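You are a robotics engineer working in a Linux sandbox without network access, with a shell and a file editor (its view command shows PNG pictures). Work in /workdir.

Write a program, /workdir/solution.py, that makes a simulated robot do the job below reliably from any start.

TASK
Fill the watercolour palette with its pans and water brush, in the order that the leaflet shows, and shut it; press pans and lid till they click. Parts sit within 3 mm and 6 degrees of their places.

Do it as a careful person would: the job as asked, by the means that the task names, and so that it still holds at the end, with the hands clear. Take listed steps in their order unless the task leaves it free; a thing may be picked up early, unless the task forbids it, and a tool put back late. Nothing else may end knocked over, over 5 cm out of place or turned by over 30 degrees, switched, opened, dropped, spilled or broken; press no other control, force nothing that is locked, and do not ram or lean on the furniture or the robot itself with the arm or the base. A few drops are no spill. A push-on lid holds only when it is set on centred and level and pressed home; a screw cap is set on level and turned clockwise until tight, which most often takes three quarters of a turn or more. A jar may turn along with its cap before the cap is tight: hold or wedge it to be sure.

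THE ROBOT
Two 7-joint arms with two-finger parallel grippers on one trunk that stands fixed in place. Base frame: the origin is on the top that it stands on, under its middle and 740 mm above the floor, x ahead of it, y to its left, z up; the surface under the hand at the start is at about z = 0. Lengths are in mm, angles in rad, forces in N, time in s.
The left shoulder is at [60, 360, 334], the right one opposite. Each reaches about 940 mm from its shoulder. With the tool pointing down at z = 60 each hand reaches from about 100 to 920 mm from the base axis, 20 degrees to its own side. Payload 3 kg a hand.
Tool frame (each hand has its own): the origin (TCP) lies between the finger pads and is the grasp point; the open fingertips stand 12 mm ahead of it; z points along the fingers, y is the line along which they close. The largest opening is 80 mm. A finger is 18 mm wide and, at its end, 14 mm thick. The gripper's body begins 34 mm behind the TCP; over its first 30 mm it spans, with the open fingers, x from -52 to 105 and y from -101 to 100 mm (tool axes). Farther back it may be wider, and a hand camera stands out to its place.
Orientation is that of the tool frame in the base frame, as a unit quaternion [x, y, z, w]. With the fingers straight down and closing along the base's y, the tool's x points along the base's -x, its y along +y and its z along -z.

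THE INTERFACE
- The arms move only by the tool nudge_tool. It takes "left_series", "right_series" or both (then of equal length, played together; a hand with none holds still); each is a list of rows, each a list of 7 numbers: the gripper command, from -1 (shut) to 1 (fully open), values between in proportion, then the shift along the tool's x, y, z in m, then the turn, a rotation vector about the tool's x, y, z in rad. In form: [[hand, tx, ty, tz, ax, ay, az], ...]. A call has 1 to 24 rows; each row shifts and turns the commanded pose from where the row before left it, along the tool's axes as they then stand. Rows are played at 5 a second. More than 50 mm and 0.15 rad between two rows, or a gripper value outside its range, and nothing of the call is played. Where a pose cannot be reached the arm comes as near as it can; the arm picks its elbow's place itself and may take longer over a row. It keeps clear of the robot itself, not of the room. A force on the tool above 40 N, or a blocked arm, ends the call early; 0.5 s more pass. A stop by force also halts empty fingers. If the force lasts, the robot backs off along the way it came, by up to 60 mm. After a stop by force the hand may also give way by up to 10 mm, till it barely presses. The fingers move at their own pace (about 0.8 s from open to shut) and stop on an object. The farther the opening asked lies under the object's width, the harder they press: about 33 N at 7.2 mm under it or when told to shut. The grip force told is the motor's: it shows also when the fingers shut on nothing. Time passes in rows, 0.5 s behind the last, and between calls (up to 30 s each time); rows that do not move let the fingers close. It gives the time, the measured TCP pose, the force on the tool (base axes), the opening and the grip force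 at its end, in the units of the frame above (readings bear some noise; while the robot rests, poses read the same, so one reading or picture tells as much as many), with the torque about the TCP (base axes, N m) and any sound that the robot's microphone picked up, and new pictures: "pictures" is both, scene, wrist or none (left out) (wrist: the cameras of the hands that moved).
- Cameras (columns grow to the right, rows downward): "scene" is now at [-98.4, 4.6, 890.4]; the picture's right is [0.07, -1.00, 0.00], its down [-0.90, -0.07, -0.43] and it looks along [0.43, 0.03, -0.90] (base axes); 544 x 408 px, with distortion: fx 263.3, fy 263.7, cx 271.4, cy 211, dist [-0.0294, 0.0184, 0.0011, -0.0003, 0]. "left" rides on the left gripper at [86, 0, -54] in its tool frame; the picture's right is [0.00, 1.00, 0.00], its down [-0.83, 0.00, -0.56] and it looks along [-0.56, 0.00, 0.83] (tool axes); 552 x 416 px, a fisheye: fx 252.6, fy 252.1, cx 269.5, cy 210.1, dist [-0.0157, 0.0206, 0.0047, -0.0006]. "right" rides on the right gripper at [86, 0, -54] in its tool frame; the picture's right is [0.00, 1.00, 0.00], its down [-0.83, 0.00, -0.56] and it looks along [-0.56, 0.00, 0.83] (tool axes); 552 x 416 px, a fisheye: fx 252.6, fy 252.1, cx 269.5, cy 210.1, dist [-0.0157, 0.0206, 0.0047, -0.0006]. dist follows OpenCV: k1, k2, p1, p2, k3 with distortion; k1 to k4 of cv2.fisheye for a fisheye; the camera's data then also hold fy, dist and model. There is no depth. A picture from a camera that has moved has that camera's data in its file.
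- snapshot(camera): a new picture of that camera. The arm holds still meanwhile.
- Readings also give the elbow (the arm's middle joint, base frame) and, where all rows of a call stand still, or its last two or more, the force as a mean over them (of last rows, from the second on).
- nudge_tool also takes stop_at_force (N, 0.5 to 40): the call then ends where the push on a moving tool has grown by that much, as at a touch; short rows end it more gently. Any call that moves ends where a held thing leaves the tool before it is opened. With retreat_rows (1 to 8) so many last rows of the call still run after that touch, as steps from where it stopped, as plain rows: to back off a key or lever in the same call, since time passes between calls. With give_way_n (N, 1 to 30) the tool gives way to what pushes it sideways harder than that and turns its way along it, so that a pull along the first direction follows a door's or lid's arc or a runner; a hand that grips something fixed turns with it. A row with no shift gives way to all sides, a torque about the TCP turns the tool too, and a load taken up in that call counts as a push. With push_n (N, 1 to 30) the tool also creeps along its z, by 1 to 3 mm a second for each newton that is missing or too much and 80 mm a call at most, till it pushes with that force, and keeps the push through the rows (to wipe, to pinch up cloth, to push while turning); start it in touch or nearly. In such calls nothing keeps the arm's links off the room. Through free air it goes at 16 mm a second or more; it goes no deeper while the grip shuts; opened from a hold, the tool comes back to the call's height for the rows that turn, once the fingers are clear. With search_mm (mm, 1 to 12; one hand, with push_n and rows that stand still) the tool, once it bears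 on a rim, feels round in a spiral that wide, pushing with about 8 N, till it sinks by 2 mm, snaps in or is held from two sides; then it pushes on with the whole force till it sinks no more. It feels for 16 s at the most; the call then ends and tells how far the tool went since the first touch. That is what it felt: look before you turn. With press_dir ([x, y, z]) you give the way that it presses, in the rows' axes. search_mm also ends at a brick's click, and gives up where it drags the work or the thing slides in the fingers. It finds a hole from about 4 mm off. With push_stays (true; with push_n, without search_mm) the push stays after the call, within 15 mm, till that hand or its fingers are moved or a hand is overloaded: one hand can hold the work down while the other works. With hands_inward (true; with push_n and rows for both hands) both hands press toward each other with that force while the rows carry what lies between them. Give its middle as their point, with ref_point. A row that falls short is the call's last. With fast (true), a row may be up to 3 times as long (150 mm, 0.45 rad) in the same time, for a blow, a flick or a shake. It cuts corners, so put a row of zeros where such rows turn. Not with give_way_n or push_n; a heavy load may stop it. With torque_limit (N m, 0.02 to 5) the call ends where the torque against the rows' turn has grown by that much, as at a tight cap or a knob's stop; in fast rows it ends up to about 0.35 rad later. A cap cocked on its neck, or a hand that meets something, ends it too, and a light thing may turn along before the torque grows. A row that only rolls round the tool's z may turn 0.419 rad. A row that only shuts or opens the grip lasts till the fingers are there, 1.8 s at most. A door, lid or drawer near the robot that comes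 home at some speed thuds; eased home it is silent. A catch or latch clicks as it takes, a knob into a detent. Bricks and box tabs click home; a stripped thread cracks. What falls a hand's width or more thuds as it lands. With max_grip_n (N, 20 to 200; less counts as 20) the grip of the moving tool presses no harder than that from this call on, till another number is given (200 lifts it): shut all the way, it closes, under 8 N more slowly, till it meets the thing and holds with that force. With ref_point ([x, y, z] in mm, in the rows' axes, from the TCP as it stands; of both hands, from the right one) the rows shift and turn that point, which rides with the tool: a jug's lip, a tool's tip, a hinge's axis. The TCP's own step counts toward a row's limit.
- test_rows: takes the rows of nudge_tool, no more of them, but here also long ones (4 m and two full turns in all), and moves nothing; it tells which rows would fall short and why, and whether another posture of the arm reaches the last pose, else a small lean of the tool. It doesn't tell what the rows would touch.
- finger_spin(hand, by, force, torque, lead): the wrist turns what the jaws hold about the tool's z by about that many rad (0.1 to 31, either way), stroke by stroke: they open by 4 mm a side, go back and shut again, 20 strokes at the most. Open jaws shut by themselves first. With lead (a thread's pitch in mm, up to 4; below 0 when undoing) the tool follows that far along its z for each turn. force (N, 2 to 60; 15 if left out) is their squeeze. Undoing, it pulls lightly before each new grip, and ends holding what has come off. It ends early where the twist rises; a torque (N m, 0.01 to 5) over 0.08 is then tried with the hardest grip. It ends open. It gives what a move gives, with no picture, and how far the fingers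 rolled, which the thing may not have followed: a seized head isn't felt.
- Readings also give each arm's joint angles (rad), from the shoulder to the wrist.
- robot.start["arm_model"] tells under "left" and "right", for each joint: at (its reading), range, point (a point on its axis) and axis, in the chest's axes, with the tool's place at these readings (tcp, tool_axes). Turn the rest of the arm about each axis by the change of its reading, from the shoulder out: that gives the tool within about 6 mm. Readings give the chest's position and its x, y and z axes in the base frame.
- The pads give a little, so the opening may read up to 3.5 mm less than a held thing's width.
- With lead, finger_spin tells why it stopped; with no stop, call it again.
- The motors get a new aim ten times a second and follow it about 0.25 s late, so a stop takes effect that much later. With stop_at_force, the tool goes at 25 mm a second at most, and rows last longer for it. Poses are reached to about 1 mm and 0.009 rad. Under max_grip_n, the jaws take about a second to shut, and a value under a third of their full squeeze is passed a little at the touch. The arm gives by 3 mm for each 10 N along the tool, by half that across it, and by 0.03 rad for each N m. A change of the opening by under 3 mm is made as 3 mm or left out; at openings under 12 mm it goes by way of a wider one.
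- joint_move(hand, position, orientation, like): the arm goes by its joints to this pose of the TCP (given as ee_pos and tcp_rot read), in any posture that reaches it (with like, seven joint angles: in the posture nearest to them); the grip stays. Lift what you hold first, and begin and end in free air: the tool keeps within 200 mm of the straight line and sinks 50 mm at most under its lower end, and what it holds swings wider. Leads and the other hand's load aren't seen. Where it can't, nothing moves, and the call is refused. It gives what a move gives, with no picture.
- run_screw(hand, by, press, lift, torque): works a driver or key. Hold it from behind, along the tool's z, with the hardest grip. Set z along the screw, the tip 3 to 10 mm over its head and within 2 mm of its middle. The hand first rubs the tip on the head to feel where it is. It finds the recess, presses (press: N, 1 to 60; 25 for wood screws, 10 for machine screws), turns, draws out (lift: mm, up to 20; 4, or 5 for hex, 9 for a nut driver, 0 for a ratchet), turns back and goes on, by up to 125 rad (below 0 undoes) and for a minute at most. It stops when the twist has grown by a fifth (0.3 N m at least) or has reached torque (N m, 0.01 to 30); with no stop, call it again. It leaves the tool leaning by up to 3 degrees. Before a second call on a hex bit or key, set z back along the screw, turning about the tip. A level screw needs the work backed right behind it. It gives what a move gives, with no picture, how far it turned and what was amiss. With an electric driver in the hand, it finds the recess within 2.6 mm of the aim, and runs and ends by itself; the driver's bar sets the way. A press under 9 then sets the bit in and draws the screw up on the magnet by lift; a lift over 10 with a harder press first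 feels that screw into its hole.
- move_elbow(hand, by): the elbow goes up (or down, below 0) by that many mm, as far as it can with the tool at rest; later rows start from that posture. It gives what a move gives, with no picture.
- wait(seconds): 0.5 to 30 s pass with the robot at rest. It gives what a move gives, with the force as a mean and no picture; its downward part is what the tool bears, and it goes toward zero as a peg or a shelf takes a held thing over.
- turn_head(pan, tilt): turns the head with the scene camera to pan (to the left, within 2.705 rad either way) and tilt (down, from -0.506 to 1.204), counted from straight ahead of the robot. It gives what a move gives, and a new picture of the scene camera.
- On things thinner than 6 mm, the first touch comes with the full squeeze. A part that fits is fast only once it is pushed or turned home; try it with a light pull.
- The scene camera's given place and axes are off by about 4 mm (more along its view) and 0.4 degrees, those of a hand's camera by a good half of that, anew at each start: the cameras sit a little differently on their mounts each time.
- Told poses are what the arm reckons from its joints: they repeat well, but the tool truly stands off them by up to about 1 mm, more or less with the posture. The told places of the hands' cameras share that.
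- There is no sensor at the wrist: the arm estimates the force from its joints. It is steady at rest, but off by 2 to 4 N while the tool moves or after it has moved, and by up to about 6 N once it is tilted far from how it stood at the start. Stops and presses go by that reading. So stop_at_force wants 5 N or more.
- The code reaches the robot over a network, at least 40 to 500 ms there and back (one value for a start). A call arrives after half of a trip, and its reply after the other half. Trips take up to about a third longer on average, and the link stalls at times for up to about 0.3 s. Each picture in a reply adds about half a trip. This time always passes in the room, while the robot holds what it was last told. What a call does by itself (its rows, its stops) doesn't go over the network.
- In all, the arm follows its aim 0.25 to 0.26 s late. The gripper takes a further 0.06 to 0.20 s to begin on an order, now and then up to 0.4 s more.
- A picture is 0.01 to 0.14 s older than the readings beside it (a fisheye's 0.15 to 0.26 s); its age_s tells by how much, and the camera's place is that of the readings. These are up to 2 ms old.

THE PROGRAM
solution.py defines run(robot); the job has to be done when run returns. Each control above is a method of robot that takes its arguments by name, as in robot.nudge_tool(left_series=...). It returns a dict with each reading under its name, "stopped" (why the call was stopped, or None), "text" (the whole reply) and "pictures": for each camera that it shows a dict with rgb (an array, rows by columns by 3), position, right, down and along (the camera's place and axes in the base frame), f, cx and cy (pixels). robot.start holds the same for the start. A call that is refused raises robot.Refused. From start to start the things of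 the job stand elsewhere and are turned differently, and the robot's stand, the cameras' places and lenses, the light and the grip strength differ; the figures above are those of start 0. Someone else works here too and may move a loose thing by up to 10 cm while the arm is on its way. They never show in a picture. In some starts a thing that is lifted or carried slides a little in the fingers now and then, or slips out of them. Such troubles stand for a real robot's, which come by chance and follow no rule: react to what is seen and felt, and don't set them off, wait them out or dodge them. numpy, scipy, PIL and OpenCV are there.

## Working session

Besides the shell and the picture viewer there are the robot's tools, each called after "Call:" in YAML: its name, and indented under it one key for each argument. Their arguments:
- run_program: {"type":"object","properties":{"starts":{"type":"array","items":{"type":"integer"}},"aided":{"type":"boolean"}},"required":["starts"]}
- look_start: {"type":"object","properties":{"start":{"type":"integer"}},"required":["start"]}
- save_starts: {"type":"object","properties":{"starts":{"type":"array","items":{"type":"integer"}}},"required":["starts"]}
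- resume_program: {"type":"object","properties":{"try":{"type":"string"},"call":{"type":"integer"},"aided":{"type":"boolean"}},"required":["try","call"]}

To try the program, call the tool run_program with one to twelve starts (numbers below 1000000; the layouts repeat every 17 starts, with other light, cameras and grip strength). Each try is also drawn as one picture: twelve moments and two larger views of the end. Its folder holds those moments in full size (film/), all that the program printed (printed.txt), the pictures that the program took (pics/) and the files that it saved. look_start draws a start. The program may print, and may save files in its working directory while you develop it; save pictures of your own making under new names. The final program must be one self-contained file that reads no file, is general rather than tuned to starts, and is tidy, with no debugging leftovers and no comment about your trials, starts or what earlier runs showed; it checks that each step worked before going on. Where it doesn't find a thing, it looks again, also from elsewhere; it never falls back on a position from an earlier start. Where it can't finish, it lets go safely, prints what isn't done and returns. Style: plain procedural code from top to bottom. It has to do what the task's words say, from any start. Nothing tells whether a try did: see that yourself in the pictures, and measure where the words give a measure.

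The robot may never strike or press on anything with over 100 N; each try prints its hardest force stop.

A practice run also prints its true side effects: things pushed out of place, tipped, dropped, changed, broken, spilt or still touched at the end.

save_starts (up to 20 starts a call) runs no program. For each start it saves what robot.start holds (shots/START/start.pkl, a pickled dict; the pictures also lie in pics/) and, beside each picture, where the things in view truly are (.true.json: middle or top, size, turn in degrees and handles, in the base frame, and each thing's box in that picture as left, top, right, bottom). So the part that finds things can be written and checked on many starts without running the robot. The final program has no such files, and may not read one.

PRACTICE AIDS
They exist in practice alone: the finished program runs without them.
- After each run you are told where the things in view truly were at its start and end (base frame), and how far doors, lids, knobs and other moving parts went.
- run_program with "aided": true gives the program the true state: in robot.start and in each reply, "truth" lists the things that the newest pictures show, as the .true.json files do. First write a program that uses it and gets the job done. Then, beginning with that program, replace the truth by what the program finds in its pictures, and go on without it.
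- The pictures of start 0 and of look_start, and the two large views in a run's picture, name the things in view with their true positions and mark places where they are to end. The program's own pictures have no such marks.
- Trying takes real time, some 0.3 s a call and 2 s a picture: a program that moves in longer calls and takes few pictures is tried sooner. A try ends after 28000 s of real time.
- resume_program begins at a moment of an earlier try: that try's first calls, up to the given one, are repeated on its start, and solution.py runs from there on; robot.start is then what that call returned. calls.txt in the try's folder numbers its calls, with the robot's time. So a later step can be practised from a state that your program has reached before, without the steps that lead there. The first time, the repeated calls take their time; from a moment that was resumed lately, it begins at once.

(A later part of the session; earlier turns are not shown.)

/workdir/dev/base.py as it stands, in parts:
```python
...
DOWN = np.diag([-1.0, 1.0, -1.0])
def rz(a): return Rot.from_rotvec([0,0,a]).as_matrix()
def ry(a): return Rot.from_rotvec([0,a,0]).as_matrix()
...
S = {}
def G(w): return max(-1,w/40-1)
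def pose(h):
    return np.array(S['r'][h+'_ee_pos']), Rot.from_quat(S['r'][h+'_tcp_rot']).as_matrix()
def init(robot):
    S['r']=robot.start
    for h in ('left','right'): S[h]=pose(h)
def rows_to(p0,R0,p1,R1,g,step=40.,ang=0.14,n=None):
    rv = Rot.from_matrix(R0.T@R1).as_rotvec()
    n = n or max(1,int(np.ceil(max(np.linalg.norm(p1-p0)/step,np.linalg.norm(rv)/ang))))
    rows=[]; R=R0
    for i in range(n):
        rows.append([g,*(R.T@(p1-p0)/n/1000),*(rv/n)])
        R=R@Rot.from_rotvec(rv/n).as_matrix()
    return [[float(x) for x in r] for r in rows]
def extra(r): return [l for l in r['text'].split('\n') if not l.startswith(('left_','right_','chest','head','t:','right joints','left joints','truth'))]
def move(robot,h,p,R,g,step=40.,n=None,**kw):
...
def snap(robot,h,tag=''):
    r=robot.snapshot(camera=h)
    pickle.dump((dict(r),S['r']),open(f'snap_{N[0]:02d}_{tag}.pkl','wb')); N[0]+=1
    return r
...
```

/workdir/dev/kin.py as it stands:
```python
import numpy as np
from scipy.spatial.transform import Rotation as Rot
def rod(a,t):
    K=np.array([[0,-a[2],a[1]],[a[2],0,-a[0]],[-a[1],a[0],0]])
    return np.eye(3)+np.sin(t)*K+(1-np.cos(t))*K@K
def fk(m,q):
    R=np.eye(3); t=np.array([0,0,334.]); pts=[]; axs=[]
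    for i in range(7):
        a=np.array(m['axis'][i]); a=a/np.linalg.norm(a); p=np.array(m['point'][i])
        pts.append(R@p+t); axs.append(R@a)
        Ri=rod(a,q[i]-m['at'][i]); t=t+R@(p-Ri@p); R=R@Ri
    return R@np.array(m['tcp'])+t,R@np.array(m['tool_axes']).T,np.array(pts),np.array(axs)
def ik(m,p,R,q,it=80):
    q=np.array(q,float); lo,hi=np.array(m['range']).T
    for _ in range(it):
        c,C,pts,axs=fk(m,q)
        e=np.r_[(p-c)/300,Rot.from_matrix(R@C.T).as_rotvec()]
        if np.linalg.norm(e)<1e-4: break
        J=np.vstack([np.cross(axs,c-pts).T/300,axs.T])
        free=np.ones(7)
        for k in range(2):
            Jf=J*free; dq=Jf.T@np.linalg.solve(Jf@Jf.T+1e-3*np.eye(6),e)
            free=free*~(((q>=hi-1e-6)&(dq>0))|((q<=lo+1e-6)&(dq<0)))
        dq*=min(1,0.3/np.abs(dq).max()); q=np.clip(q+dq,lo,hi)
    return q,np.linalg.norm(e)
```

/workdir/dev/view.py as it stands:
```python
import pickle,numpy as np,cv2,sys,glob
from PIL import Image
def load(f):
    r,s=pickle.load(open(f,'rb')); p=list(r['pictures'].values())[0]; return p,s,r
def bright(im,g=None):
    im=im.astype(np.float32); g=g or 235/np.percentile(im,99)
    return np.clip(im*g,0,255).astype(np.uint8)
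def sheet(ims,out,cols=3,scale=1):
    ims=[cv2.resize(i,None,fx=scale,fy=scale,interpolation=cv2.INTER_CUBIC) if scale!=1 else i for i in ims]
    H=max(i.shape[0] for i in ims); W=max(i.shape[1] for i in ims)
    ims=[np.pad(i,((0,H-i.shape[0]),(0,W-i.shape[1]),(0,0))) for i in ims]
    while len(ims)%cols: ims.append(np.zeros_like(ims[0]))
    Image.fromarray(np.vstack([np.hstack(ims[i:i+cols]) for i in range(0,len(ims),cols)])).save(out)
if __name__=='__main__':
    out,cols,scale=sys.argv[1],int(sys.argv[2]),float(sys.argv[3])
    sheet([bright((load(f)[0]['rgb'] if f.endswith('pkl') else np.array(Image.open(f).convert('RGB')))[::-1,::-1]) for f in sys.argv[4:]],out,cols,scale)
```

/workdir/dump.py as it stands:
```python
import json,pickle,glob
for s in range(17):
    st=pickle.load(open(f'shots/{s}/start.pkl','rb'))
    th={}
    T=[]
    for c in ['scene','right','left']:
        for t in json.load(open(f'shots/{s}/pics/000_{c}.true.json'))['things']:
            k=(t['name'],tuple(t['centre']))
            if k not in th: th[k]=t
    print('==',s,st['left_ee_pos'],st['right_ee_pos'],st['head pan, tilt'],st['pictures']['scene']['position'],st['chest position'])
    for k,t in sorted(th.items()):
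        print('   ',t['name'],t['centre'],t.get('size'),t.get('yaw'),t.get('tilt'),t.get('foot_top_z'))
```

```bash
cd /workdir; python3 dump.py 2>/dev/null | sed -n '148,260p' | grep -v -e lid -e brush; cat shots/0/pics/000_right.true.json | head -c 1500; cd dev; python3 view.py /tmp/a.png 3 1 ../runs/006_start0/snap_0[0-5]*.pkl; ls ../runs/006_start0 ../runs/007_start0 ../runs/002_start0
```

```text
== 11 [386.4, 520.2, 348.0] [578.5, 86.2, 274.4] [0.721, 1.03] [-108.6   45.2  896.8] [-0.1, -0.1, 334.0]
    pocket palette leaflet [619.0, 364.0, 133.0] [420.0, 193.0, 265.0] -92.0 0 [0.0, 265.0]
    small board [340.0, 390.0, 12.0] [460.0, 250.0, 23.0] -90.0 0 [0.0, 23.0]
    watercolour palette [260.0, 390.0, 11.0] [188.0, 60.0, 10.0] -90.0 0 [6.0, 16.0]
    watercolour pan [219.0, 176.0, 12.0] [19.0, 30.0, 12.0] -105.0 0 [6.0, 18.0]
    watercolour pan [220.0, 597.0, 12.0] [19.0, 30.0, 12.0] 52.0 0 [6.0, 18.0]
    watercolour pan [307.0, 590.0, 12.0] [19.0, 30.0, 12.0] -46.0 0 [6.0, 18.0]
    watercolour pan [363.0, 578.0, 12.0] [19.0, 30.0, 12.0] 36.0 0 [6.0, 18.0]
    watercolour pan [390.0, 268.0, 12.0] [19.0, 30.0, 12.0] -101.0 0 [6.0, 18.0]
    watercolour pan [441.0, 198.0, 12.0] [19.0, 30.0, 12.0] -82.0 0 [6.0, 18.0]
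    watercolour pan [475.0, 415.0, 10.0] [19.0, 30.0, 12.0] -161.0 30 [0.0, 19.0]
    yellow t-shirt [310.0, -48.0, 18.0] None None None None
== 12 [418.0, 535.4, 350.2] [554.0, 81.1, 345.1] [0.529, 1.079] [-103.8   32.8  893.4] [0.0, -0.1, 333.9]
    pocket palette leaflet [620.0, 108.0, 133.0] [420.0, 193.0, 265.0] -92.0 0 [0.0, 265.0]
    small board [340.0, 190.0, 12.0] [460.0, 250.0, 23.0] -90.0 0 [0.0, 23.0]
    watercolour pan [242.0, 419.0, 12.0] [19.0, 30.0, 12.0] -35.0 0 [6.0, 18.0]
    watercolour pan [269.0, 347.0, 12.0] [19.0, 30.0, 12.0] 81.0 0 [6.0, 18.0]
    watercolour pan [308.0, 423.0, 11.0] [19.0, 30.0, 12.0] -164.0 21 [0.0, 23.0]
    watercolour pan [321.0, 21.0, 12.0] [19.0, 30.0, 12.0] -32.0 0 [6.0, 18.0]
    watercolour pan [373.0, 40.0, 12.0] [19.0, 30.0, 12.0] -96.0 0 [6.0, 18.0]
    watercolour pan [382.0, 337.0, 12.0] [19.0, 30.0, 12.0] 178.0 0 [6.0, 18.0]
    watercolour pan [426.0, 329.0, 12.0] [19.0, 30.0, 12.0] -131.0 0 [6.0, 18.0]
== 13 [428.7, 517.0, 242.4] [538.1, 77.5, 299.8] [0.201, 1.119] [-98.9  12.4 890.9] [-0.1, 0.0, 334.1]
    pocket palette leaflet [558.0, 104.0, 133.0] [420.0, 193.0, 265.0] -88.0 0 [0.0, 265.0]
    small board [290.0, 140.0, 12.0] [460.0, 250.0, 23.0] -90.0 0 [0.0, 23.0]
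    watercolour palette [210.0, 140.0, 11.0] [188.0, 60.0, 10.0] -90.0 0 [6.0, 16.0]
    watercolour pan [155.0, 161.0, 6.0] [19.0, 30.0, 12.0] -179.0 0 [0.0, 12.0]
    watercolour pan [207.0, -22.0, 12.0] [19.0, 30.0, 12.0] 83.0 0 [6.0, 18.0]
    watercolour pan [234.0, -79.0, 12.0] [19.0, 30.0, 12.0] 101.0 0 [6.0, 18.0]
    watercolour pan [318.0, -64.0, 12.0] [19.0, 30.0, 12.0] 95.0 0 [6.0, 18.0]
    watercolour pan [327.0, 257.0, 12.0] [19.0, 30.0, 12.0] 90.0 0 [6.0, 18.0]
    watercolour pan [333.0, 306.0, 12.0] [19.0, 30.0, 12.0] 77.0 0 [6.0, 18.0]
    watercolour pan [426.0, 271.0, 6.0] [19.0, 30.0, 12.0] -3.0 0 [0.0, 12.0]
== 14 [342.6, 467.4, 281.0] [545.2, 75.1, 257.4] [0.703, 0.925] [-102.9   48.4  904.2] [-0.1, -0.2, 333.9]
    pocket palette leaflet [621.0, 417.0, 133.0] [420.0, 193.0, 265.0] -88.0 0 [0.0, 265.0]
    small board [340.0, 390.0, 12.0] [460.0, 250.0, 23.0] -90.0 0 [0.0, 23.0]
    watercolour palette [260.0, 390.0, 11.0] [188.0, 60.0, 10.0] -90.0 0 [6.0, 16.0]
    watercolour pan [227.0, 592.0, 12.0] [19.0, 30.0, 12.0] 21.0 0 [6.0, 18.0]
    watercolour pan [253.0, 257.0, 12.0] [19.0, 30.0, 12.0] -42.0 0 [6.0, 18.0]
    watercolour pan [310.0, 172.0, 12.0] [19.0, 30.0, 12.0] 25.0 0 [6.0, 18.0]
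    watercolour pan [325.0, 528.0, 12.0] [19.0, 30.0, 12.0] -175.0 0 [6.0, 18.0]
    watercolour pan [397.0, 553.0, 12.0] [19.0, 30.0, 12.0] -61.0 0 [6.0, 18.0]
    watercolour pan [400.0, 219.0, 12.0] [19.0, 30.0, 12.0] 107.0 0 [6.0, 18.0]
    watercolour pan [477.0, 376.0, 9.0] [19.0, 30.0, 12.0] -61.0 13 [0.0, 19.0]
    yellow t-shirt [310.0, -48.0, 18.0] None None None None
== 15 [370.3, 490.1, 324.4] [548.5, 110.8, 337.6] [0.361, 1.082] [-99.3  22.8 893.2] [-0.1, -0.1, 334.0]
    pocket palette leaflet [604.0, 219.0, 133.0] [420.0, 193.0, 265.0] -90.0 0 [0.0, 265.0]
    small board [340.0, 190.0, 12.0] [460.0, 250.0, 23.0] -90.0 0 [0.0, 23.0]
    watercolour palette [260.0, 190.0, 11.0] [188.0, 60.0, 10.0] -90.0 0 [6.0, 16.0]
    watercolour pan [283.0, 57.0, 12.0] [19.0, 30.0, 12.0] 113.0 0 [6.0, 18.0]
    watercolour pan [283.0, 336.0, 12.0] [19.0, 30.0, 12.0] 99.0 0 [6.0, 18.0]
    watercolour pan [295.0, -51.0, 9.0] [19.0, 30.0, 12.0] -132.0 13 [0.0, 19.0]
    watercolour pan [386.0, 372.0, 12.0] [19.0, 30.0, 12.0] -78.0 0 [6.0, 18.0]
    watercolour pan [445.0, 309.0, 12.0] [19.0, 30.0, 12.0] -107.0 0 [6.0, 18.0]
    watercolour pan [445.0, 363.0, 12.0] [19.0, 30.0, 12.0] -73.0 0 [6.0, 18.0]
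    watercolour pan [476.0, 45.0, 9.0] [19.0, 30.0, 12.0] -97.0 14 [0.0, 19.0]
== 16 [430.9, 516.1, 344.0] [607.3, 91.9, 293.5] [0.377, 1.033] [-96.6  25.1 896.5] [-0.1, 0.2, 334.3]
    pocket palette leaflet [602.0, 276.0, 133.0] [420.0, 193.0, 265.0] -96.0 0 [0.0, 265.0]
    small board [340.0, 290.0, 12.0] [460.0, 250.0, 23.0] -90.0 0 [0.0, 23.0]
    watercolour palette [260.0, 290.0, 11.0] [188.0, 60.0, 10.0] -90.0 0 [6.0, 16.0]
    watercolour pan [204.0, 507.0, 9.0] [19.0, 30.0, 12.0] 145.0 14 [0.0, 19.0]
    watercolour pan [219.0, 68.0, 12.0] [19.0, 30.0, 12.0] -60.0 0 [6.0, 18.0]
    watercolour pan [264.0, 162.0, 12.0] [19.0, 30.0, 12.0] 21.0 0 [6.0, 18.0]
    watercolour pan [287.0, 473.0, 12.0] [19.0, 30.0, 12.0] -93.0 0 [6.0, 18.0]
    watercolour pan [362.0, 52.0, 10.0] [19.0, 30.0, 12.0] 126.0 16 [0.0, 20.0]
    watercolour pan [368.0, 487.0, 12.0] [19.0, 30.0, 12.0] 160.0 0 [6.0, 18.0]
    watercolour pan [394.0, 422.0, 12.0] [19.0, 30.0, 12.0] -88.0 0 [6.0, 18.0]
{"time_s": 0.0, "things": [{"name": "water brush", "centre": [436.0, 140.0, 24.0], "size": [12.0, 12.0, 166.0], "yaw": -180.0, "tilt": 90, "foot_top_z": [17.0, 31.0], "box": [299, 86, 432, 113]}, {"name": "watercolour pan", "centre": [235.0, -87.0, 12.0], "size": [19.0, 30.0, 12.0], "yaw": 156.0, "tilt": 0, "foot_top_z": [6.0, 18.0], "box": [144, -75, 186, -46]}, {"name": "watercolour pan", "centre": [228.0, 308.0, 12.0], "size": [19.0, 30.0, 12.0], "yaw": 96.0, "tilt": 0, "foot_top_z": [6.0, 18.0], "box": [472, -37, 506, -7]}, {"name": "watercolour pan", "centre": [244.0, -33.0, 12.0], "size": [19.0, 30.0, 12.0], "yaw": -159.0, "tilt": 0, "foot_top_z": [6.0, 18.0], "box": [193, -79, 233, -50]}, {"name": "watercolour pan", "centre": [396.0, 329.0, 12.0], "size": [19.0, 30.0, 12.0], "yaw": -135.0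, "tilt": 0, "foot_top_z": [6.0, 18.0], "box": [471, 73, 499, 106]}, {"name": "watercolour pan", "centre": [355.0, -3.0, 12.0], "size": [19.0, 30.0, 12.0], "yaw": -105.0, "tilt": 0, "foot_top_z": [6.0, 18.0], "box": [232, 7, 255, 36]}, {"name": "watercolour pan", "centre": [446.0, 296.0, 12.0], "size": [19.0, 30.0, 12.0], "yaw": 103.0, "tilt": 0, "foot_top_z": [6.0, 18.0], "box": [452, 106, 473, 134]}, {"name": "watercolour pan", "centre": [436.0, 247.0, 12.0], "size": [19.0, 30.0, 12.0], "yaw": -98.0, "tilt": 0, "foot_top_z": [6.0, 18.0], "box": [425, 93, 452, 122]}, {"name": "palette lid", "centre": [360.0, 140.0, 16.0], "size": [188.0, 60.0, 20.0], "yaw": -90.0, "tilt": 0, "foot_top../runs/002_start0:
calls.txt
film
film.png
pics
printed.txt
snap_00_leaf.pkl
snap_01_leaf.pkl
snap_02_leaf.pkl
snap_03_leaf.pkl
snap_04_leaf.pkl
snap_05_leaf.pkl
snap_06_leaf.pkl
snap_07_obj.pkl
snap_08_obj.pkl
snap_09_obj.pkl
snap_10_obj.pkl
snap_11_obj.pkl
snap_12_obj.pkl
snap_13_obj.pkl
snap_14_obj.pkl
snap_15_top.pkl
snap_16_top.pkl
snap_17_top.pkl
solution.py

../runs/006_start0:
calls.txt
film
film.png
pics
printed.txt
snap_00_over0.pkl
snap_01_hover0.pkl
snap_02_over1.pkl
snap_03_hover1.pkl
snap_04_over2.pkl
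snap_05_hover2.pkl
snap_06_over3.pkl
snap_07_hover3.pkl
snap_08_over4.pkl
snap_09_hover4.pkl
snap_10_over5.pkl
snap_11_hover5.pkl
snap_12_over6.pkl
snap_13_hover6.pkl
snap_14_full.pkl
solution.py

../runs/007_start0:
calls.txt
film
film.png
pics
printed.txt
snap_00_brush.pkl
snap_01_brush.pkl
snap_02_brush.pkl
snap_03_brush.pkl
snap_04_brush.pkl
snap_05_brush.pkl
snap_06_brush.pkl
snap_07_lid.pkl
snap_08_lid.pkl
snap_09_lid.pkl
snap_10_lid.pkl
snap_11_lid.pkl
snap_12_lid.pkl
snap_13_lid.pkl
snap_14_lid.pkl
solution.py
```

View /tmp/a.png

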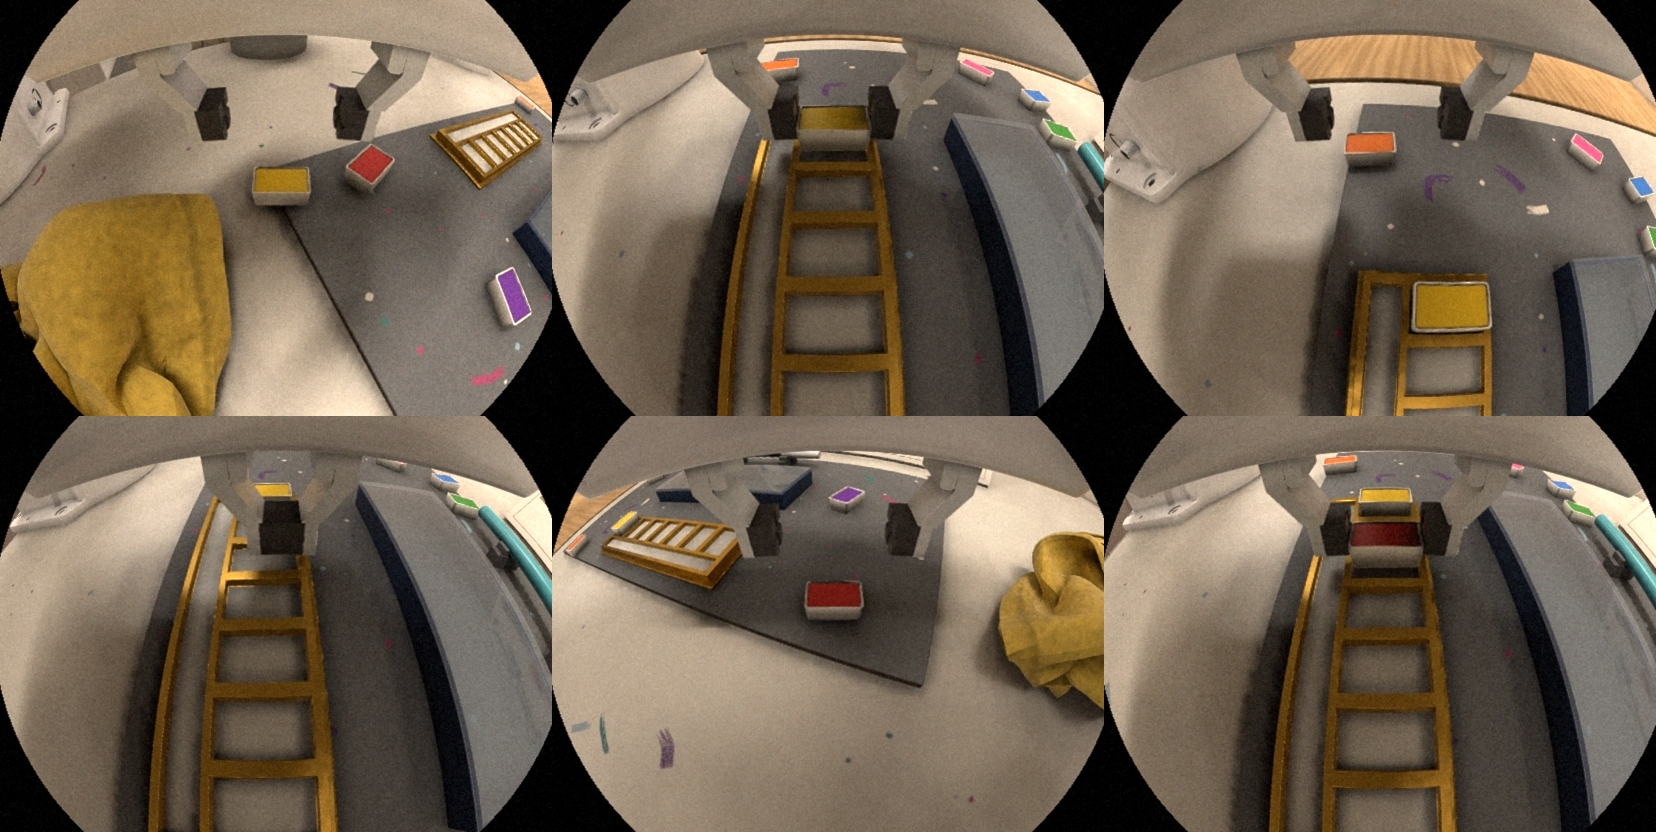

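```bash
cd /workdir/dev; python3 - <<'E'
import pickle,numpy as np
from view import *
ims=[]
for s in (0,2,5,13,10,16):
    st=pickle.load(open(f'../shots/{s}/start.pkl','rb'))
    ims.append(st['pictures']['scene']['rgb'])
sheet(ims,'/tmp/a.png',3,1)
E
python3 view.py /tmp/b.png 3 1 ../runs/002_start0/snap_0[0-2]*.pkl ../runs/002_start0/snap_1[5-7]*.pkl; python3 - <<'E'
import pickle,glob
for f in sorted(glob.glob('/workdir/runs/002_start0/snap*.pkl')):
    r,s=pickle.load(open(f,'rb')); p=list(r['pictures'].values())[0]
    print(f[-14:],s['right_ee_pos'],s['right_tcp_rot'],p['position'],p['along'])
E
```

```text
ap_00_leaf.pkl [479.1, 55.4, 244.4] [0.001, 0.989, 0.0, 0.149] [380.6  56.1 270.5] [ 0.7813 -0.0012 -0.6241]
ap_01_leaf.pkl [528.2, -70.3, 134.0] [0.0, 0.988, 0.002, 0.153] [430.1 -69.6 159.5] [ 0.7858  0.0022 -0.6185]
ap_02_leaf.pkl [527.4, 56.8, 133.7] [-0.001, 0.989, -0.002, 0.149] [429.   56.7 159.7] [ 0.7827  0.002  -0.6224]
ap_03_leaf.pkl [528.2, 170.0, 134.1] [-0.001, 0.988, 0.0, 0.151] [429.9 169.9 159.9] [ 0.7851  0.0029 -0.6193]
ap_04_leaf.pkl [567.6, -70.4, 243.9] [-0.002, 0.988, 0.003, 0.152] [469.3 -70.6 269.1] [ 0.785   0.0042 -0.6195]
ap_05_leaf.pkl [569.4, 56.7, 244.1] [0.004, 0.989, -0.002, 0.149] [470.7  57.9 269.5] [ 0.7816 -0.0072 -0.6237]
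ap_06_leaf.pkl [568.0, 170.2, 243.3] [-0.002, 0.989, -0.002, 0.151] [469.4 170.2 269.2] [ 0.7853  0.0035 -0.6191]
nap_07_obj.pkl [340.1, 139.1, 199.2] [0.001, 1.0, 0.005, 0.006] [254.  139.3 252. ] [ 0.5706  0.0053 -0.8212]
nap_08_obj.pkl [259.4, 140.0, 100.2] [-0.002, 1.0, -0.003, -0.003] [173.4 140.1 154.5] [ 0.5581 -0.0021 -0.8298]
nap_09_obj.pkl [260.2, 140.4, 40.6] [-0.001, 1.0, 0.002, 0.001] [173.9 140.5  94. ] [ 0.5631  0.0031 -0.8263]
nap_10_obj.pkl [259.1, 79.5, 40.1] [0.001, 1.0, -0.001, -0.002] [173.2  79.9  94.3] [ 0.5583 -0.0044 -0.8296]
nap_11_obj.pkl [260.5, 200.3, 39.1] [0.002, 1.0, -0.002, 0.0] [174.2 200.7  93.2] [ 0.5623 -0.0025 -0.8269]
nap_12_obj.pkl [359.7, 139.5, 80.4] [-0.001, 1.0, 0.002, 0.0] [274.4 139.7 134. ] [ 0.5627  0.0022 -0.8266]
nap_13_obj.pkl [421.0, 140.1, 70.2] [-0.001, 1.0, 0.001, -0.001] [334.7 140.5 124.1] [ 0.562   0.002  -0.8272]
nap_14_obj.pkl [354.1, -3.1, 50.4] [0.0, 1.0, 0.001, 0.004] [268.   -2.4 103.7] [ 0.5665 -0.0019 -0.824 ]
nap_15_top.pkl [300.4, 140.2, 66.7] [-0.001, 0.956, 0.003, -0.294] [259.8 139.6 159.1] [ 0.0014  0.0059 -1.    ]
nap_16_top.pkl [400.9, 139.6, 67.1] [0.001, 0.955, -0.002, -0.297] [361.2 139.7 159.7] [-0.004  -0.0036 -1.    ]
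nap_17_top.pkl [471.0, 139.6, 67.1] [-0.001, 0.956, -0.002, -0.292] [429.6 140.2 159.7] [ 0.0049 -0.0043 -1.    ]
```

View /tmp/a.png

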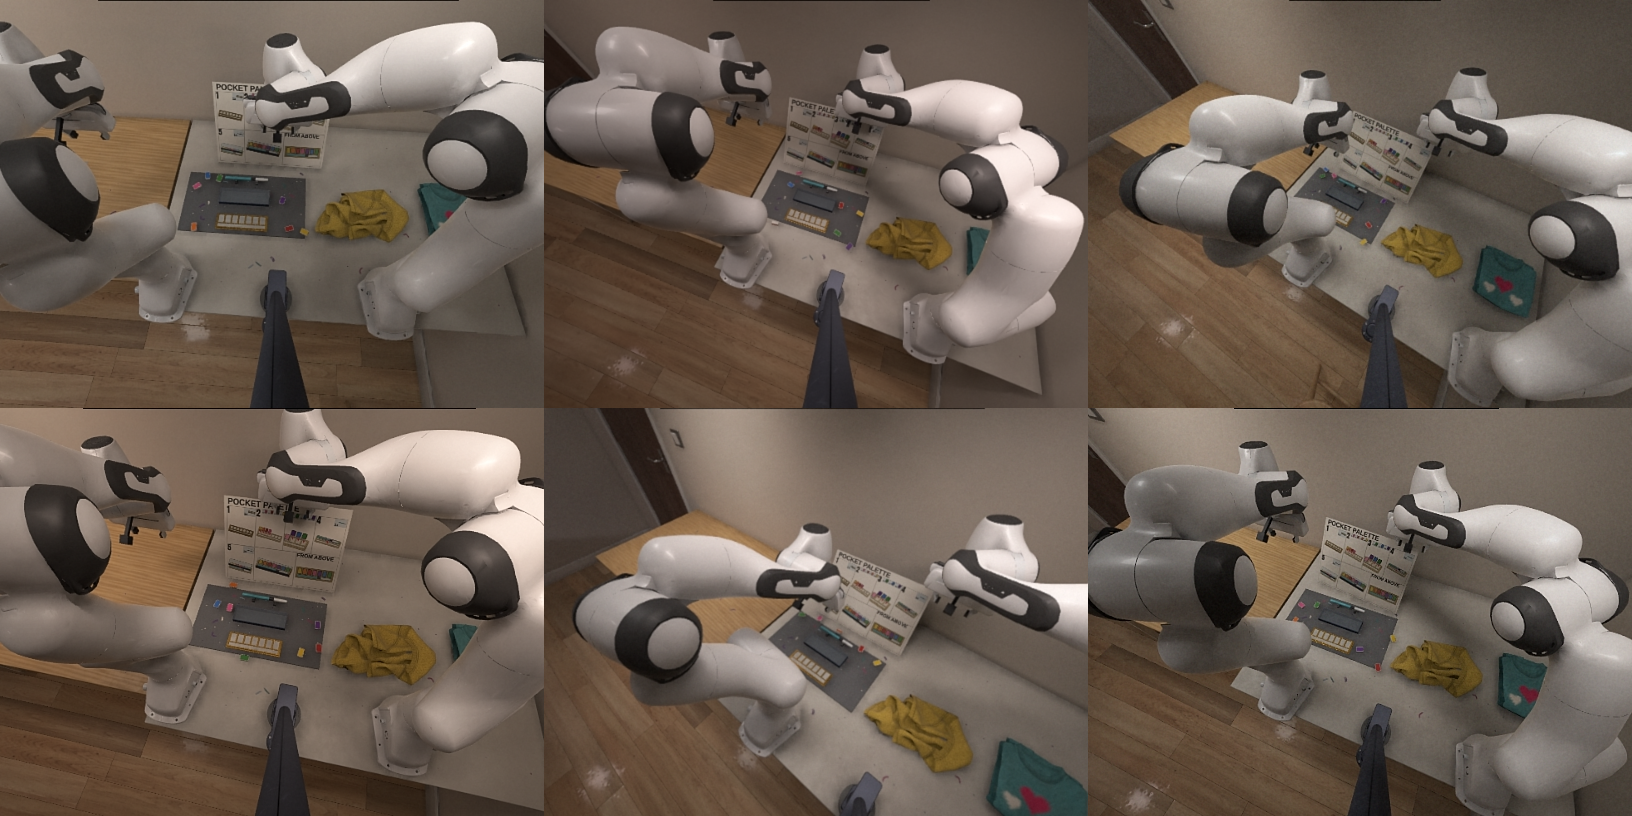

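View /tmp/b.png

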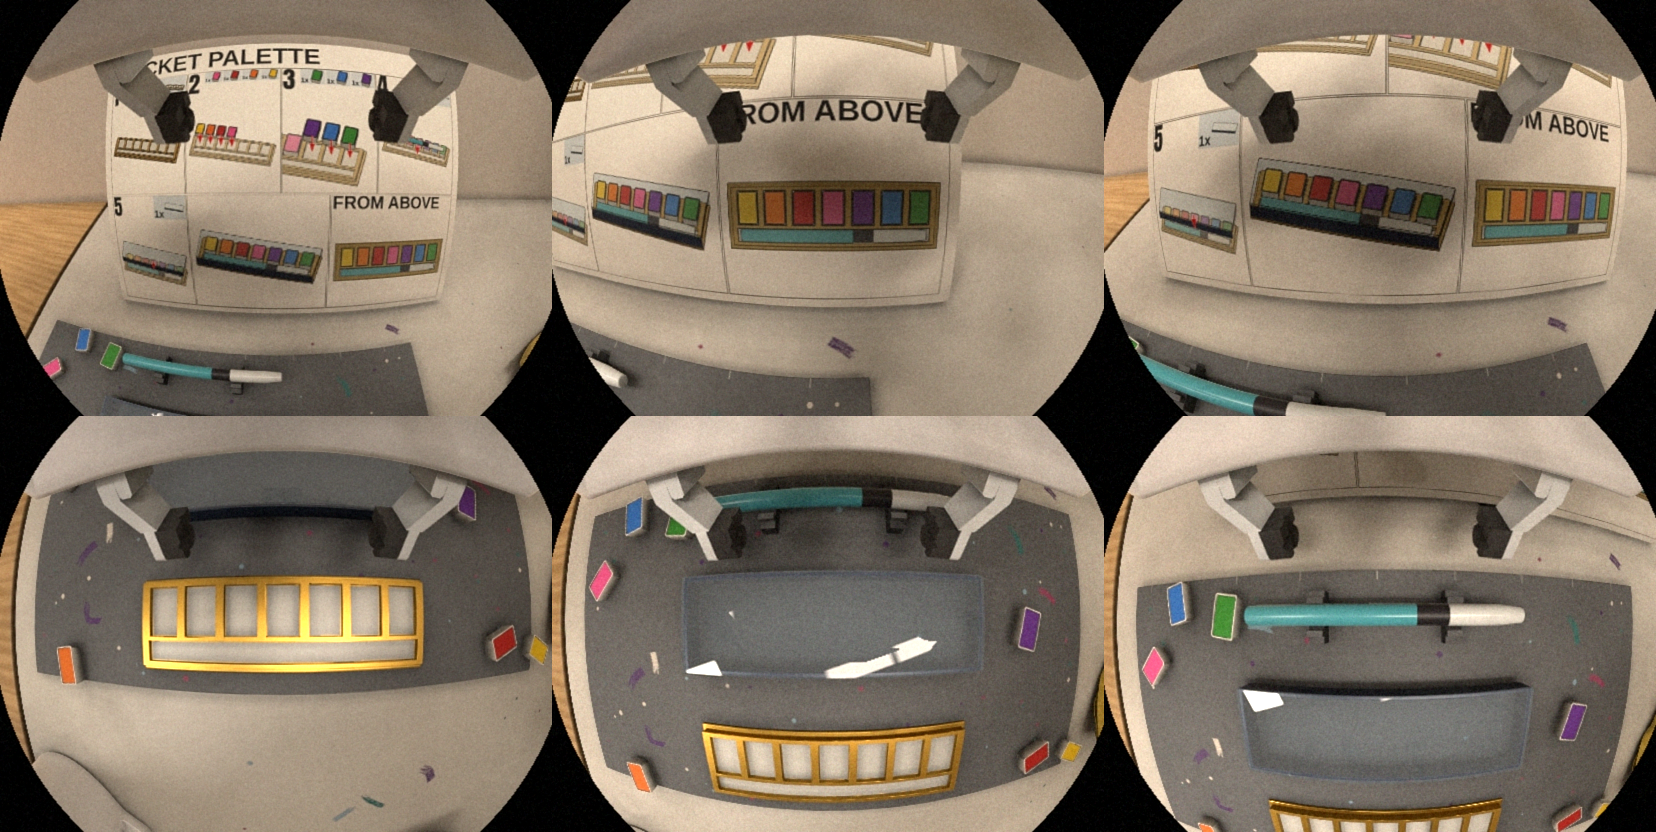

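```bash
cd /workdir/dev; cat > gate.py <<'E'
import pickle,numpy as np
from kin import *
from base import rz,DOWN
np.set_printoptions(precision=2,suppress=True,linewidth=150)
st=pickle.load(open('../shots/5/start.pkl','rb'))
m=st['arm_model']['left']
print(np.array(m['range']).T); print(np.array(st['arm_model']['right']['range']).T)
for i in range(7): print(m['at'][i],m['point'][i],m['axis'][i])
def path(q0,q1):
    for t in np.linspace(0,1,9):
        p,R,pts,_=fk(m,np.array(q0)*(1-t)+np.array(q1)*t)
        print('  ',p,'tilt',np.degrees(np.arccos(np.clip(-R[2,2],-1,1))).round(0),'z',R[:,2],'elbow',pts[3],'wrist',pts[5])
R=rz(np.pi/2)@DOWN
qa,e=ik(m,np.array([380,360,90.]),R,[0,-0.05,0,2.97,0,0.22,1.57]); print(qa,e)
qb,e=ik(m,np.array([340,360,80.]),R,[-0.81,0.37,1.0,2.63,2.32,-0.43,-0.63]); print(qb,e)
path(qa,qb)
qb,e=ik(m,np.array([280,390,90.]),R,[-1.44,0.4,1.58,2.93,2.05,-0.45,-0.37]); print(qb,e)
path(qa,qb)
E
python3 gate.py 2>&1 | grep -v Warn; grep -h -A3 -i "joint_move" ../runs/005_start5/printed.txt | head -30
```

```text
[[-2.86 -1.73 -2.86  0.1  -2.86 -0.58 -3.65]
 [ 2.86  1.73  2.86  3.04  2.86  3.12  2.08]]
[[-2.86 -1.73 -2.86  0.1  -2.86 -0.58 -3.65]
 [ 2.86  1.73  2.86  3.04  2.86  3.12  2.08]]
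-0.34575 [60.0, 360.0, 0.0] [0.0, 0.0, -1.0]
-0.6833 [60.0, 360.0, 0.0] [-0.3389, 0.9408, 0.0]
0.02723 [-127.7, 292.4, 245.1] [0.594, 0.214, -0.7755]
2.80125 [-66.8, 311.9, 297.2] [-0.3188, 0.9477, 0.0172]
0.02112 [284.0, 432.3, 167.8] [-0.8065, -0.2808, 0.5203]
1.02276 [284.0, 432.3, 167.8] [-0.3292, 0.9442, -0.0007]
-0.33371 [367.2, 461.2, 60.9] [-0.001, 0.0004, 1.0]
[-0.   -0.05 -0.    2.97  0.    0.22  1.57] 6.0323218924371216e-06
[-0.8   0.37  1.    2.63  2.32 -0.43 -0.63] 5.203404415669601e-05
   [380. 360.  90.] tilt 0.0 z [ 0. -0. -1.] elbow [127.46 359.98 653.64] wrist [292.05 360.02 296.97]
   [405.4  367.96  90.63] tilt 5.0 z [ 0.08 -0.04 -1.  ] elbow [144.06 358.1  649.67] wrist [304.93 353.9  291.33]
   [423.88 380.19  90.08] tilt 9.0 z [ 0.15 -0.05 -0.99] elbow [160.04 359.49 644.98] wrist [317.45 346.61 285.32]
   [432.92 394.18  87.87] tilt 12.0 z [ 0.21 -0.04 -0.98] elbow [174.9  363.99 639.78] wrist [329.68 338.23 279.67]
   [431.1  406.37  83.95] tilt 14.0 z [ 0.24 -0.   -0.97] elbow [188.18 371.4  634.26] wrist [341.75 328.88 275.22]
   [418.45 412.63  78.97] tilt 14.0 z [ 0.23  0.04 -0.97] elbow [199.48 381.44 628.62] wrist [353.83 318.81 272.87]
   [396.65 408.84  74.6 ] tilt 11.0 z [ 0.19  0.06 -0.98] elbow [208.47 393.81 623.01] wrist [366.12 308.41 273.51]
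   [368.99 391.76  73.67] tilt 7.0 z [ 0.1   0.05 -0.99] elbow [214.85 408.18 617.57] wrist [378.78 298.21 277.96]
   [339.99 360.01  80.  ] tilt 0.0 z [ 0. -0. -1.] elbow [218.38 424.19 612.41] wrist [391.85 288.9  286.98]
[-1.38  0.43  1.52  2.89  2.04 -0.48 -0.38] 1.3973695185796648e-05
   [380. 360.  90.] tilt 0.0 z [ 0. -0. -1.] elbow [127.46 359.98 653.64] wrist [292.05 360.02 296.97]
   [387.26 368.74  81.02] tilt 3.0 z [ 0.04 -0.04 -1.  ] elbow [146.17 359.18 649.11] wrist [293.03 355.81 284.8 ]
   [389.32 380.11  72.24] tilt 6.0 z [ 0.09 -0.05 -0.99] elbow [163.36 364.62 643.86] wrist [293.53 350.39 273.52]
   [384.92 392.26  64.78] tilt 7.0 z [ 0.12 -0.05 -0.99] elbow [177.49 375.67 638.41] wrist [294.04 343.65 264.66]
   [373.62 402.91  59.84] tilt 8.0 z [ 0.14 -0.03 -0.99] elbow [187.28 391.43 633.21] wrist [295.2  335.77 259.64]
   [355.85 409.67  58.68] tilt 8.0 z [ 0.14 -0.   -0.99] elbow [191.67 410.74 628.63] wrist [297.58 327.32 259.68]
   [332.95 410.51  62.55] tilt 6.0 z [ 0.11  0.02 -0.99] elbow [189.88 432.3  624.89] wrist [301.5  319.2  265.65]
   [306.91 404.08  72.65] tilt 4.0 z [ 0.06  0.02 -1.  ] elbow [181.4  454.68 622.11] wrist [306.82 312.53 278.07]
   [280. 390.  90.] tilt 0.0 z [ 0.  0. -1.] elbow [165.98 476.34 620.26] wrist [312.83 308.34 296.97]
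```

```bash
cd /workdir/dev; cat >> gate.py <<'E'
print('search')
def stat(q0,q1):
    P=[];T=[]
    for t in np.linspace(0,1,13):
        p,R,pts,_=fk(m,np.array(q0)*(1-t)+np.array(q1)*t)
        c=p+np.array([[a,b,c] for a in(-52,105) for b in (-101,101) for c in (-34,)])@R.T
        P.append([p[0],p[2],c[:,0].max(),c[:,2].min(),p[1]])
    P=np.array(P); return P[:,0].max().round(),P[:,1].min().round(),P[:,2].max().round(),P[:,3].min().round(),P[:,4].min().round(),P[:,4].max().round()
for xf,zf in ((350,120),(350,150),(340,180)):
  for xn,zn in ((280,90),(300,95),(320,95),(300,110)):
    qa,e=ik(m,np.array([xf,360,zf*1.]),R,[0,-0.05,0,2.97,0,0.22,1.57])
    qb,e2=ik(m,np.array([xn,360,zn*1.]),R,[-1.1,0.4,1.3,2.8,2.15,-0.4,-0.5])
    print(xf,zf,xn,zn,qa,round(e,3),qb,round(e2,3),stat(qa,qb))
E
python3 gate.py 2>&1 | grep -v Warn | sed -n '/search/,$p'
```

```text
search
350 120 280 90 [-0.6  -0.34  0.8   3.04  0.63  0.42  1.16] 0.0 [-1.18  0.3   1.44  2.85  2.26 -0.39 -0.48] 0.0 (np.float64(372.0), np.float64(83.0), np.float64(468.0), np.float64(100.0), np.float64(360.0), np.float64(384.0))
350 120 300 95 [-0.6  -0.34  0.8   3.04  0.63  0.42  1.16] 0.0 [-1.16  0.35  1.4   2.79  2.24 -0.45 -0.49] 0.0 (np.float64(383.0), np.float64(87.0), np.float64(478.0), np.float64(102.0), np.float64(359.0), np.float64(384.0))
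350 120 320 95 [-0.6  -0.34  0.8   3.04  0.63  0.42  1.16] 0.0 [-1.1   0.41  1.33  2.73  2.2  -0.5  -0.48] 0.0 (np.float64(396.0), np.float64(89.0), np.float64(488.0), np.float64(102.0), np.float64(358.0), np.float64(382.0))
350 120 300 110 [-0.6  -0.34  0.8   3.04  0.63  0.42  1.16] 0.0 [-1.29  0.36  1.52  2.77  2.31 -0.49 -0.57] 0.0 (np.float64(385.0), np.float64(94.0), np.float64(479.0), np.float64(104.0), np.float64(360.0), np.float64(389.0))
350 150 280 90 [-0.51 -0.49  0.7   3.04  0.59  0.57  1.18] 0.0 [-1.18  0.3   1.44  2.85  2.26 -0.39 -0.48] 0.0 (np.float64(380.0), np.float64(84.0), np.float64(476.0), np.float64(101.0), np.float64(359.0), np.float64(386.0))
350 150 300 95 [-0.51 -0.49  0.7   3.04  0.59  0.57  1.18] 0.0 [-1.16  0.35  1.4   2.79  2.24 -0.45 -0.49] 0.0 (np.float64(392.0), np.float64(88.0), np.float64(485.0), np.float64(102.0), np.float64(359.0), np.float64(386.0))
350 150 320 95 [-0.51 -0.49  0.7   3.04  0.59  0.57  1.18] 0.0 [-1.1   0.41  1.33  2.73  2.2  -0.5  -0.48] 0.0 (np.float64(404.0), np.float64(90.0), np.float64(497.0), np.float64(103.0), np.float64(357.0), np.float64(384.0))
350 150 300 110 [-0.51 -0.49  0.7   3.04  0.59  0.57  1.18] 0.0 [-1.29  0.36  1.52  2.77  2.31 -0.49 -0.57] 0.0 (np.float64(393.0), np.float64(96.0), np.float64(486.0), np.float64(105.0), np.float64(360.0), np.float64(391.0))
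340 180 280 90 [-0.58 -0.72  0.78  3.04  0.71  0.8   1.09] 0.0 [-1.18  0.3   1.44  2.85  2.26 -0.39 -0.48] 0.0 (np.float64(385.0), np.float64(86.0), np.float64(479.0), np.float64(102.0), np.float64(358.0), np.float64(384.0))
340 180 300 95 [-0.58 -0.72  0.78  3.04  0.71  0.8   1.09] 0.0 [-1.16  0.35  1.4   2.79  2.24 -0.45 -0.49] 0.0 (np.float64(398.0), np.float64(91.0), np.float64(490.0), np.float64(105.0), np.float64(356.0), np.float64(383.0))
340 180 320 95 [-0.58 -0.72  0.78  3.04  0.71  0.8   1.09] 0.0 [-1.1   0.41  1.33  2.73  2.2  -0.5  -0.48] 0.0 (np.float64(411.0), np.float64(92.0), np.float64(502.0), np.float64(107.0), np.float64(354.0), np.float64(381.0))
340 180 300 110 [-0.58 -0.72  0.78  3.04  0.71  0.8   1.09] 0.0 [-1.29  0.36  1.52  2.77  2.31 -0.49 -0.57] 0.0 (np.float64(398.0), np.float64(99.0), np.float64(490.0), np.float64(107.0), np.float64(358.0), np.float64(390.0))
```

```bash
cd /workdir; cat dev/base.py dev/kin.py > solution.py; cat >> solution.py <<'E'
def jm(robot,h,p,R,like):
    q,e=ik(robot.start['arm_model'][h],np.array(p,float),R,like)
    r=robot.joint_move(hand=h,position=[float(x) for x in p],orientation=Rot.from_matrix(R).as_quat().tolist(),like=q.tolist())
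    S['r']=r; S[h]=pose(h); print('jm',h,p,np.round(q,2),r[h+'_joint angles'],r['t'],extra(r))
def test(robot,h,way):
    rows=[]; p0,R0=S[h]
    for p,R in way:
        p=np.array(p,float); rows+=rows_to(p0,R0,p,R,G(45),n=1); p0,R0=p,R
    t=robot.test_rows(**{h+'_series':rows})['text']
    if 'fall short' not in t: return '.'
    S.setdefault('why',set()).add(t[t.find('('):t.find(';')])
    return 'j' if 'joint' in t.split('(')[1] else 'b' if 'body' in t else 'o' if 'other arm' in t else 's'
def run(robot):
    init(robot); S['q']=1
    RP=rz(np.pi/2)@DOWN
    move(robot,'right',[400,50,300],DOWN,1)
    move(robot,'left',[380,400,300],DOWN,1)
    move(robot,'left',[380,400,160],DOWN,1)
    move(robot,'right',[380,170,200],RP@ry(-0.85),1); snap(robot,'right','hand')
    move(robot,'left',[380,400,160],rz(np.pi/4)@DOWN,1); snap(robot,'right','hand')
    move(robot,'left',[380,400,160],RP,1); snap(robot,'right','hand')
    move(robot,'left',[380,400,160],RP,G(30)); snap(robot,'right','hand')
    move(robot,'left',[380,400,160],DOWN,G(30)); snap(robot,'right','hand')
    move(robot,'left',[380,400,160],rz(-np.pi/2)@DOWN,G(30)); snap(robot,'right','hand')
    move(robot,'left',[380,400,160],DOWN,G(30))
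    move(robot,'right',[400,0,280],DOWN,1)
    move(robot,'right',[400,-250,280],DOWN,1)
    move(robot,'left',[370,360,100],RP,G(45))
    def grid(mode,rs,zs,yaws,y0):
        for z in zs:
            for r in rs:
                print(mode,z,r,''.join(test(robot,'left',[((S['left'][0]),rz((y0+a)/2)@DOWN),(S['left'][0],rz(a)@DOWN),((60+r,360,z),rz(a)@DOWN)]) for a in yaws))
    grid('far',(260,280,300),(23,60,100),np.radians(np.arange(-210,121,30)),np.pi/2)
    jm(robot,'left',[300,360,100],RP,[-1.16,0.35,1.4,2.79,2.24,-0.45,-0.49])
    grid('near',(140,160,180,200,220,260,300,340,380,420),(23,60,100),np.radians(np.arange(-60,301,30)),np.pi/2)
    print(S.get('why'))
    jm(robot,'left',[370,360,100],RP,[0,-0.05,0,2.97,0,0.22,1.57])
    move(robot,'left',[370,560,200],DOWN,1)
    move(robot,'left',[250,720,280],DOWN,1)
    snap(robot,'scene','park')
E
```

```text
(no output)
```

Call:
run_program:
  starts: [5]
  aided: true

```text
start 5: the program ran to its end; ended at 79 s after 522 calls; force stops 0; side effects: none; picture: runs/008_start5/film.png
truly, at the start (base frame, mm): water brush middle [436.0, 390.0, 24.0], turned -180.0 degrees; watercolour pan middle [206.0, 193.0, 10.0], turned 67.0 degrees; watercolour pan middle [203.0, 552.0, 9.0], turned 22.0 degrees; watercolour pan middle [287.0, 213.0, 12.0], turned 153.0 degrees; watercolour pan middle [449.0, 511.0, 12.0], turned 148.0 degrees; watercolour pan middle [439.0, 212.0, 12.0], turned 83.0 degrees; watercolour pan middle [462.0, 572.0, 12.0], turned -15.0 degrees; watercolour pan middle [415.0, 562.0, 12.0], turned -131.0 degrees; palette lid middle [360.0, 390.0, 16.0], turned -90.0 degrees; small board middle [340.0, 390.0, 12.0], turned -90.0 degrees; watercolour palette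 middle [260.0, 390.0, 11.0], turned -90.0 degrees; pocket palette leaflet middle [600.0, 311.0, 133.0], turned -93.0 degrees; yellow t-shirt middle [310.0, -48.0, 18.0], its own corners (two of the hem, then the upper outer ends) [[355.0, 16.0, 1.0], [324.0, 77.0, 2.0], [250.0, 6.0, 44.0], [391.0, 22.0, 16.0]], the middle of its top edge [319.0, -133.0, 34.0], 29% lying open
truly, at the end (base frame, mm): water brush middle [436.0, 390.0, 24.0], turned -180.0 degrees; watercolour pan middle [206.0, 193.0, 10.0], turned 67.0 degrees; watercolour pan middle [203.0, 552.0, 9.0], turned 22.0 degrees; watercolour pan middle [287.0, 213.0, 12.0], turned 153.0 degrees; watercolour pan middle [449.0, 511.0, 12.0], turned 148.0 degrees; watercolour pan middle [439.0, 212.0, 12.0], turned 83.0 degrees; watercolour pan middle [462.0, 572.0, 12.0], turned -15.0 degrees; watercolour pan middle [415.0, 562.0, 12.0], turned -131.0 degrees; palette lid middle [360.0, 390.0, 16.0], turned -90.0 degrees; folded teal t-shirt middle [350.0, -383.0, 31.0], turned -89.0 degrees; folded teal t-shirt middle [358.0, -378.0, 10.0], turned -91.0 degrees; yellow t-shirt middle [310.0, -48.0, 18.0], its own corners (two of the hem, then the upper outer ends) [[355.0, 16.0, 1.0], [324.0, 77.0, 2.0], [250.0, 6.0, 44.0], [391.0, 22.0, 16.0]], the middle of its top edge [319.0, -133.0, 34.0], 29% lying open; watercolour palette middle [260.0, 390.0, 11.0], turned -90.0 degrees; small board middle [340.0, 390.0, 12.0], turned -90.0 degrees
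[-0.5, -0.1, 0.8] w 30.0 t 22.0 [-0.26, -0.344, 0.166, 2.96, 0.115, 0.525, -0.201] []
move right [400.   0. 280.] err [-0.1 -0.7  0.5] [-0.004 -0.002 -0.002] None F [-1.8, 1.0, -0.7] w 79.9 t 25.1 [0.545, -0.098, 0.265, 2.321, 0.026, 0.916, 0.796] []
move right [ 400. -250.  280.] err [ 0.3 -0.6 -0.2] [ 0.002 -0.002  0.002] None F [-1.1, 1.7, 0.9] w 79.9 t 27.1 [0.34, -0.531, -0.03, 2.738, -0.019, 0.932, 0.323] []
move left [370. 360. 100.] err [ 0.3 -0.5  0.6] [0.    0.003 0.001] None F [0.1, 0.5, 0.4] w 44.8 t 30.2 [-0.473, -0.133, 0.555, 2.993, 0.262, 0.274, 1.398] []
far 23 260 j...........
far 23 280 ............
far 23 300 ............
far 60 260 bj..........
far 60 280 j...........
far 60 300 ............
far 100 260 jb..........
far 100 280 ............
far 100 300 ............
jm left [300, 360, 100] [-1.2   0.36  1.44  2.78  2.26 -0.47 -0.52] [-1.211, 0.365, 1.45, 2.784, 2.253, -0.471, -0.511] 41.4 []
near 23 140 bbbbbbbbbbbbj
near 23 160 jjbjjbb...bbj
near 23 180 bbbbbjb...bbj
near 23 200 ..b..b.....bj
near 23 220 ............j
near 23 260 ............j
near 23 300 ............j
near 23 340 ............j
near 23 380 ............j
near 23 420 ............j
near 60 140 bbbbbbbbbbbbj
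near 60 160 bbbbbbb...bbj
near 60 180 bbbbbbb...bbj
near 60 200 ..b..b.....bj
near 60 220 ............j
near 60 260 ............j
near 60 300 ............j
near 60 340 ............j
near 60 380 ............j
near 60 420 ............j
near 100 140 bbbbbbbbbbbbj
near 100 160 bbbbbbbbbbbbj
near 100 180 bbbbbbbbbbbbj
near 100 200 ............j
near 100 220 ............j
near 100 260 ............j
near 100 300 ............j
near 100 340 ............j
near 100 380 ............j
near 100 420 jjjjjjjjjjjjj
{'(row 3: joint 4 at its end (1 is at the shoulder)', '(row 2: joint 5, 7 at its end (1 is at the shoulder)', '(row 3: joint 6, 7 at its end (1 is at the shoulder)', '(row 3: joint 4, 7 at its end (1 is at the shoulder)', '(row 3: joint 5, 6 at its end (1 is at the shoulder)', "(row 3: the arm would meet the robot's body"}
jm left [370, 360, 100] [-0.   -0.12 -0.    3.    0.    0.26  1.57] [-0.017, -0.117, 0.021, 3.004, 0.012, 0.253, 1.564] 73.2 []
move left [370. 560. 200.] err [-0.1  0.2  0.9] [ 0.    -0.002 -0.002] None F [-0.1, 0.4, 0.7] w 79.9 t 76.4 [-0.066, -0.363, -0.555, 2.789, -0.298, 0.688, -0.36] []
move left [250. 720. 280.] err [-0.1  0.2  1.2] [-0.002  0.    -0.002] None F [-1.6, -1.4, 0.0] w 79.9 t 78.4 [-0.269, -0.51, -0.798, 2.574, -0.431, 0.986, -0.75] []
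```

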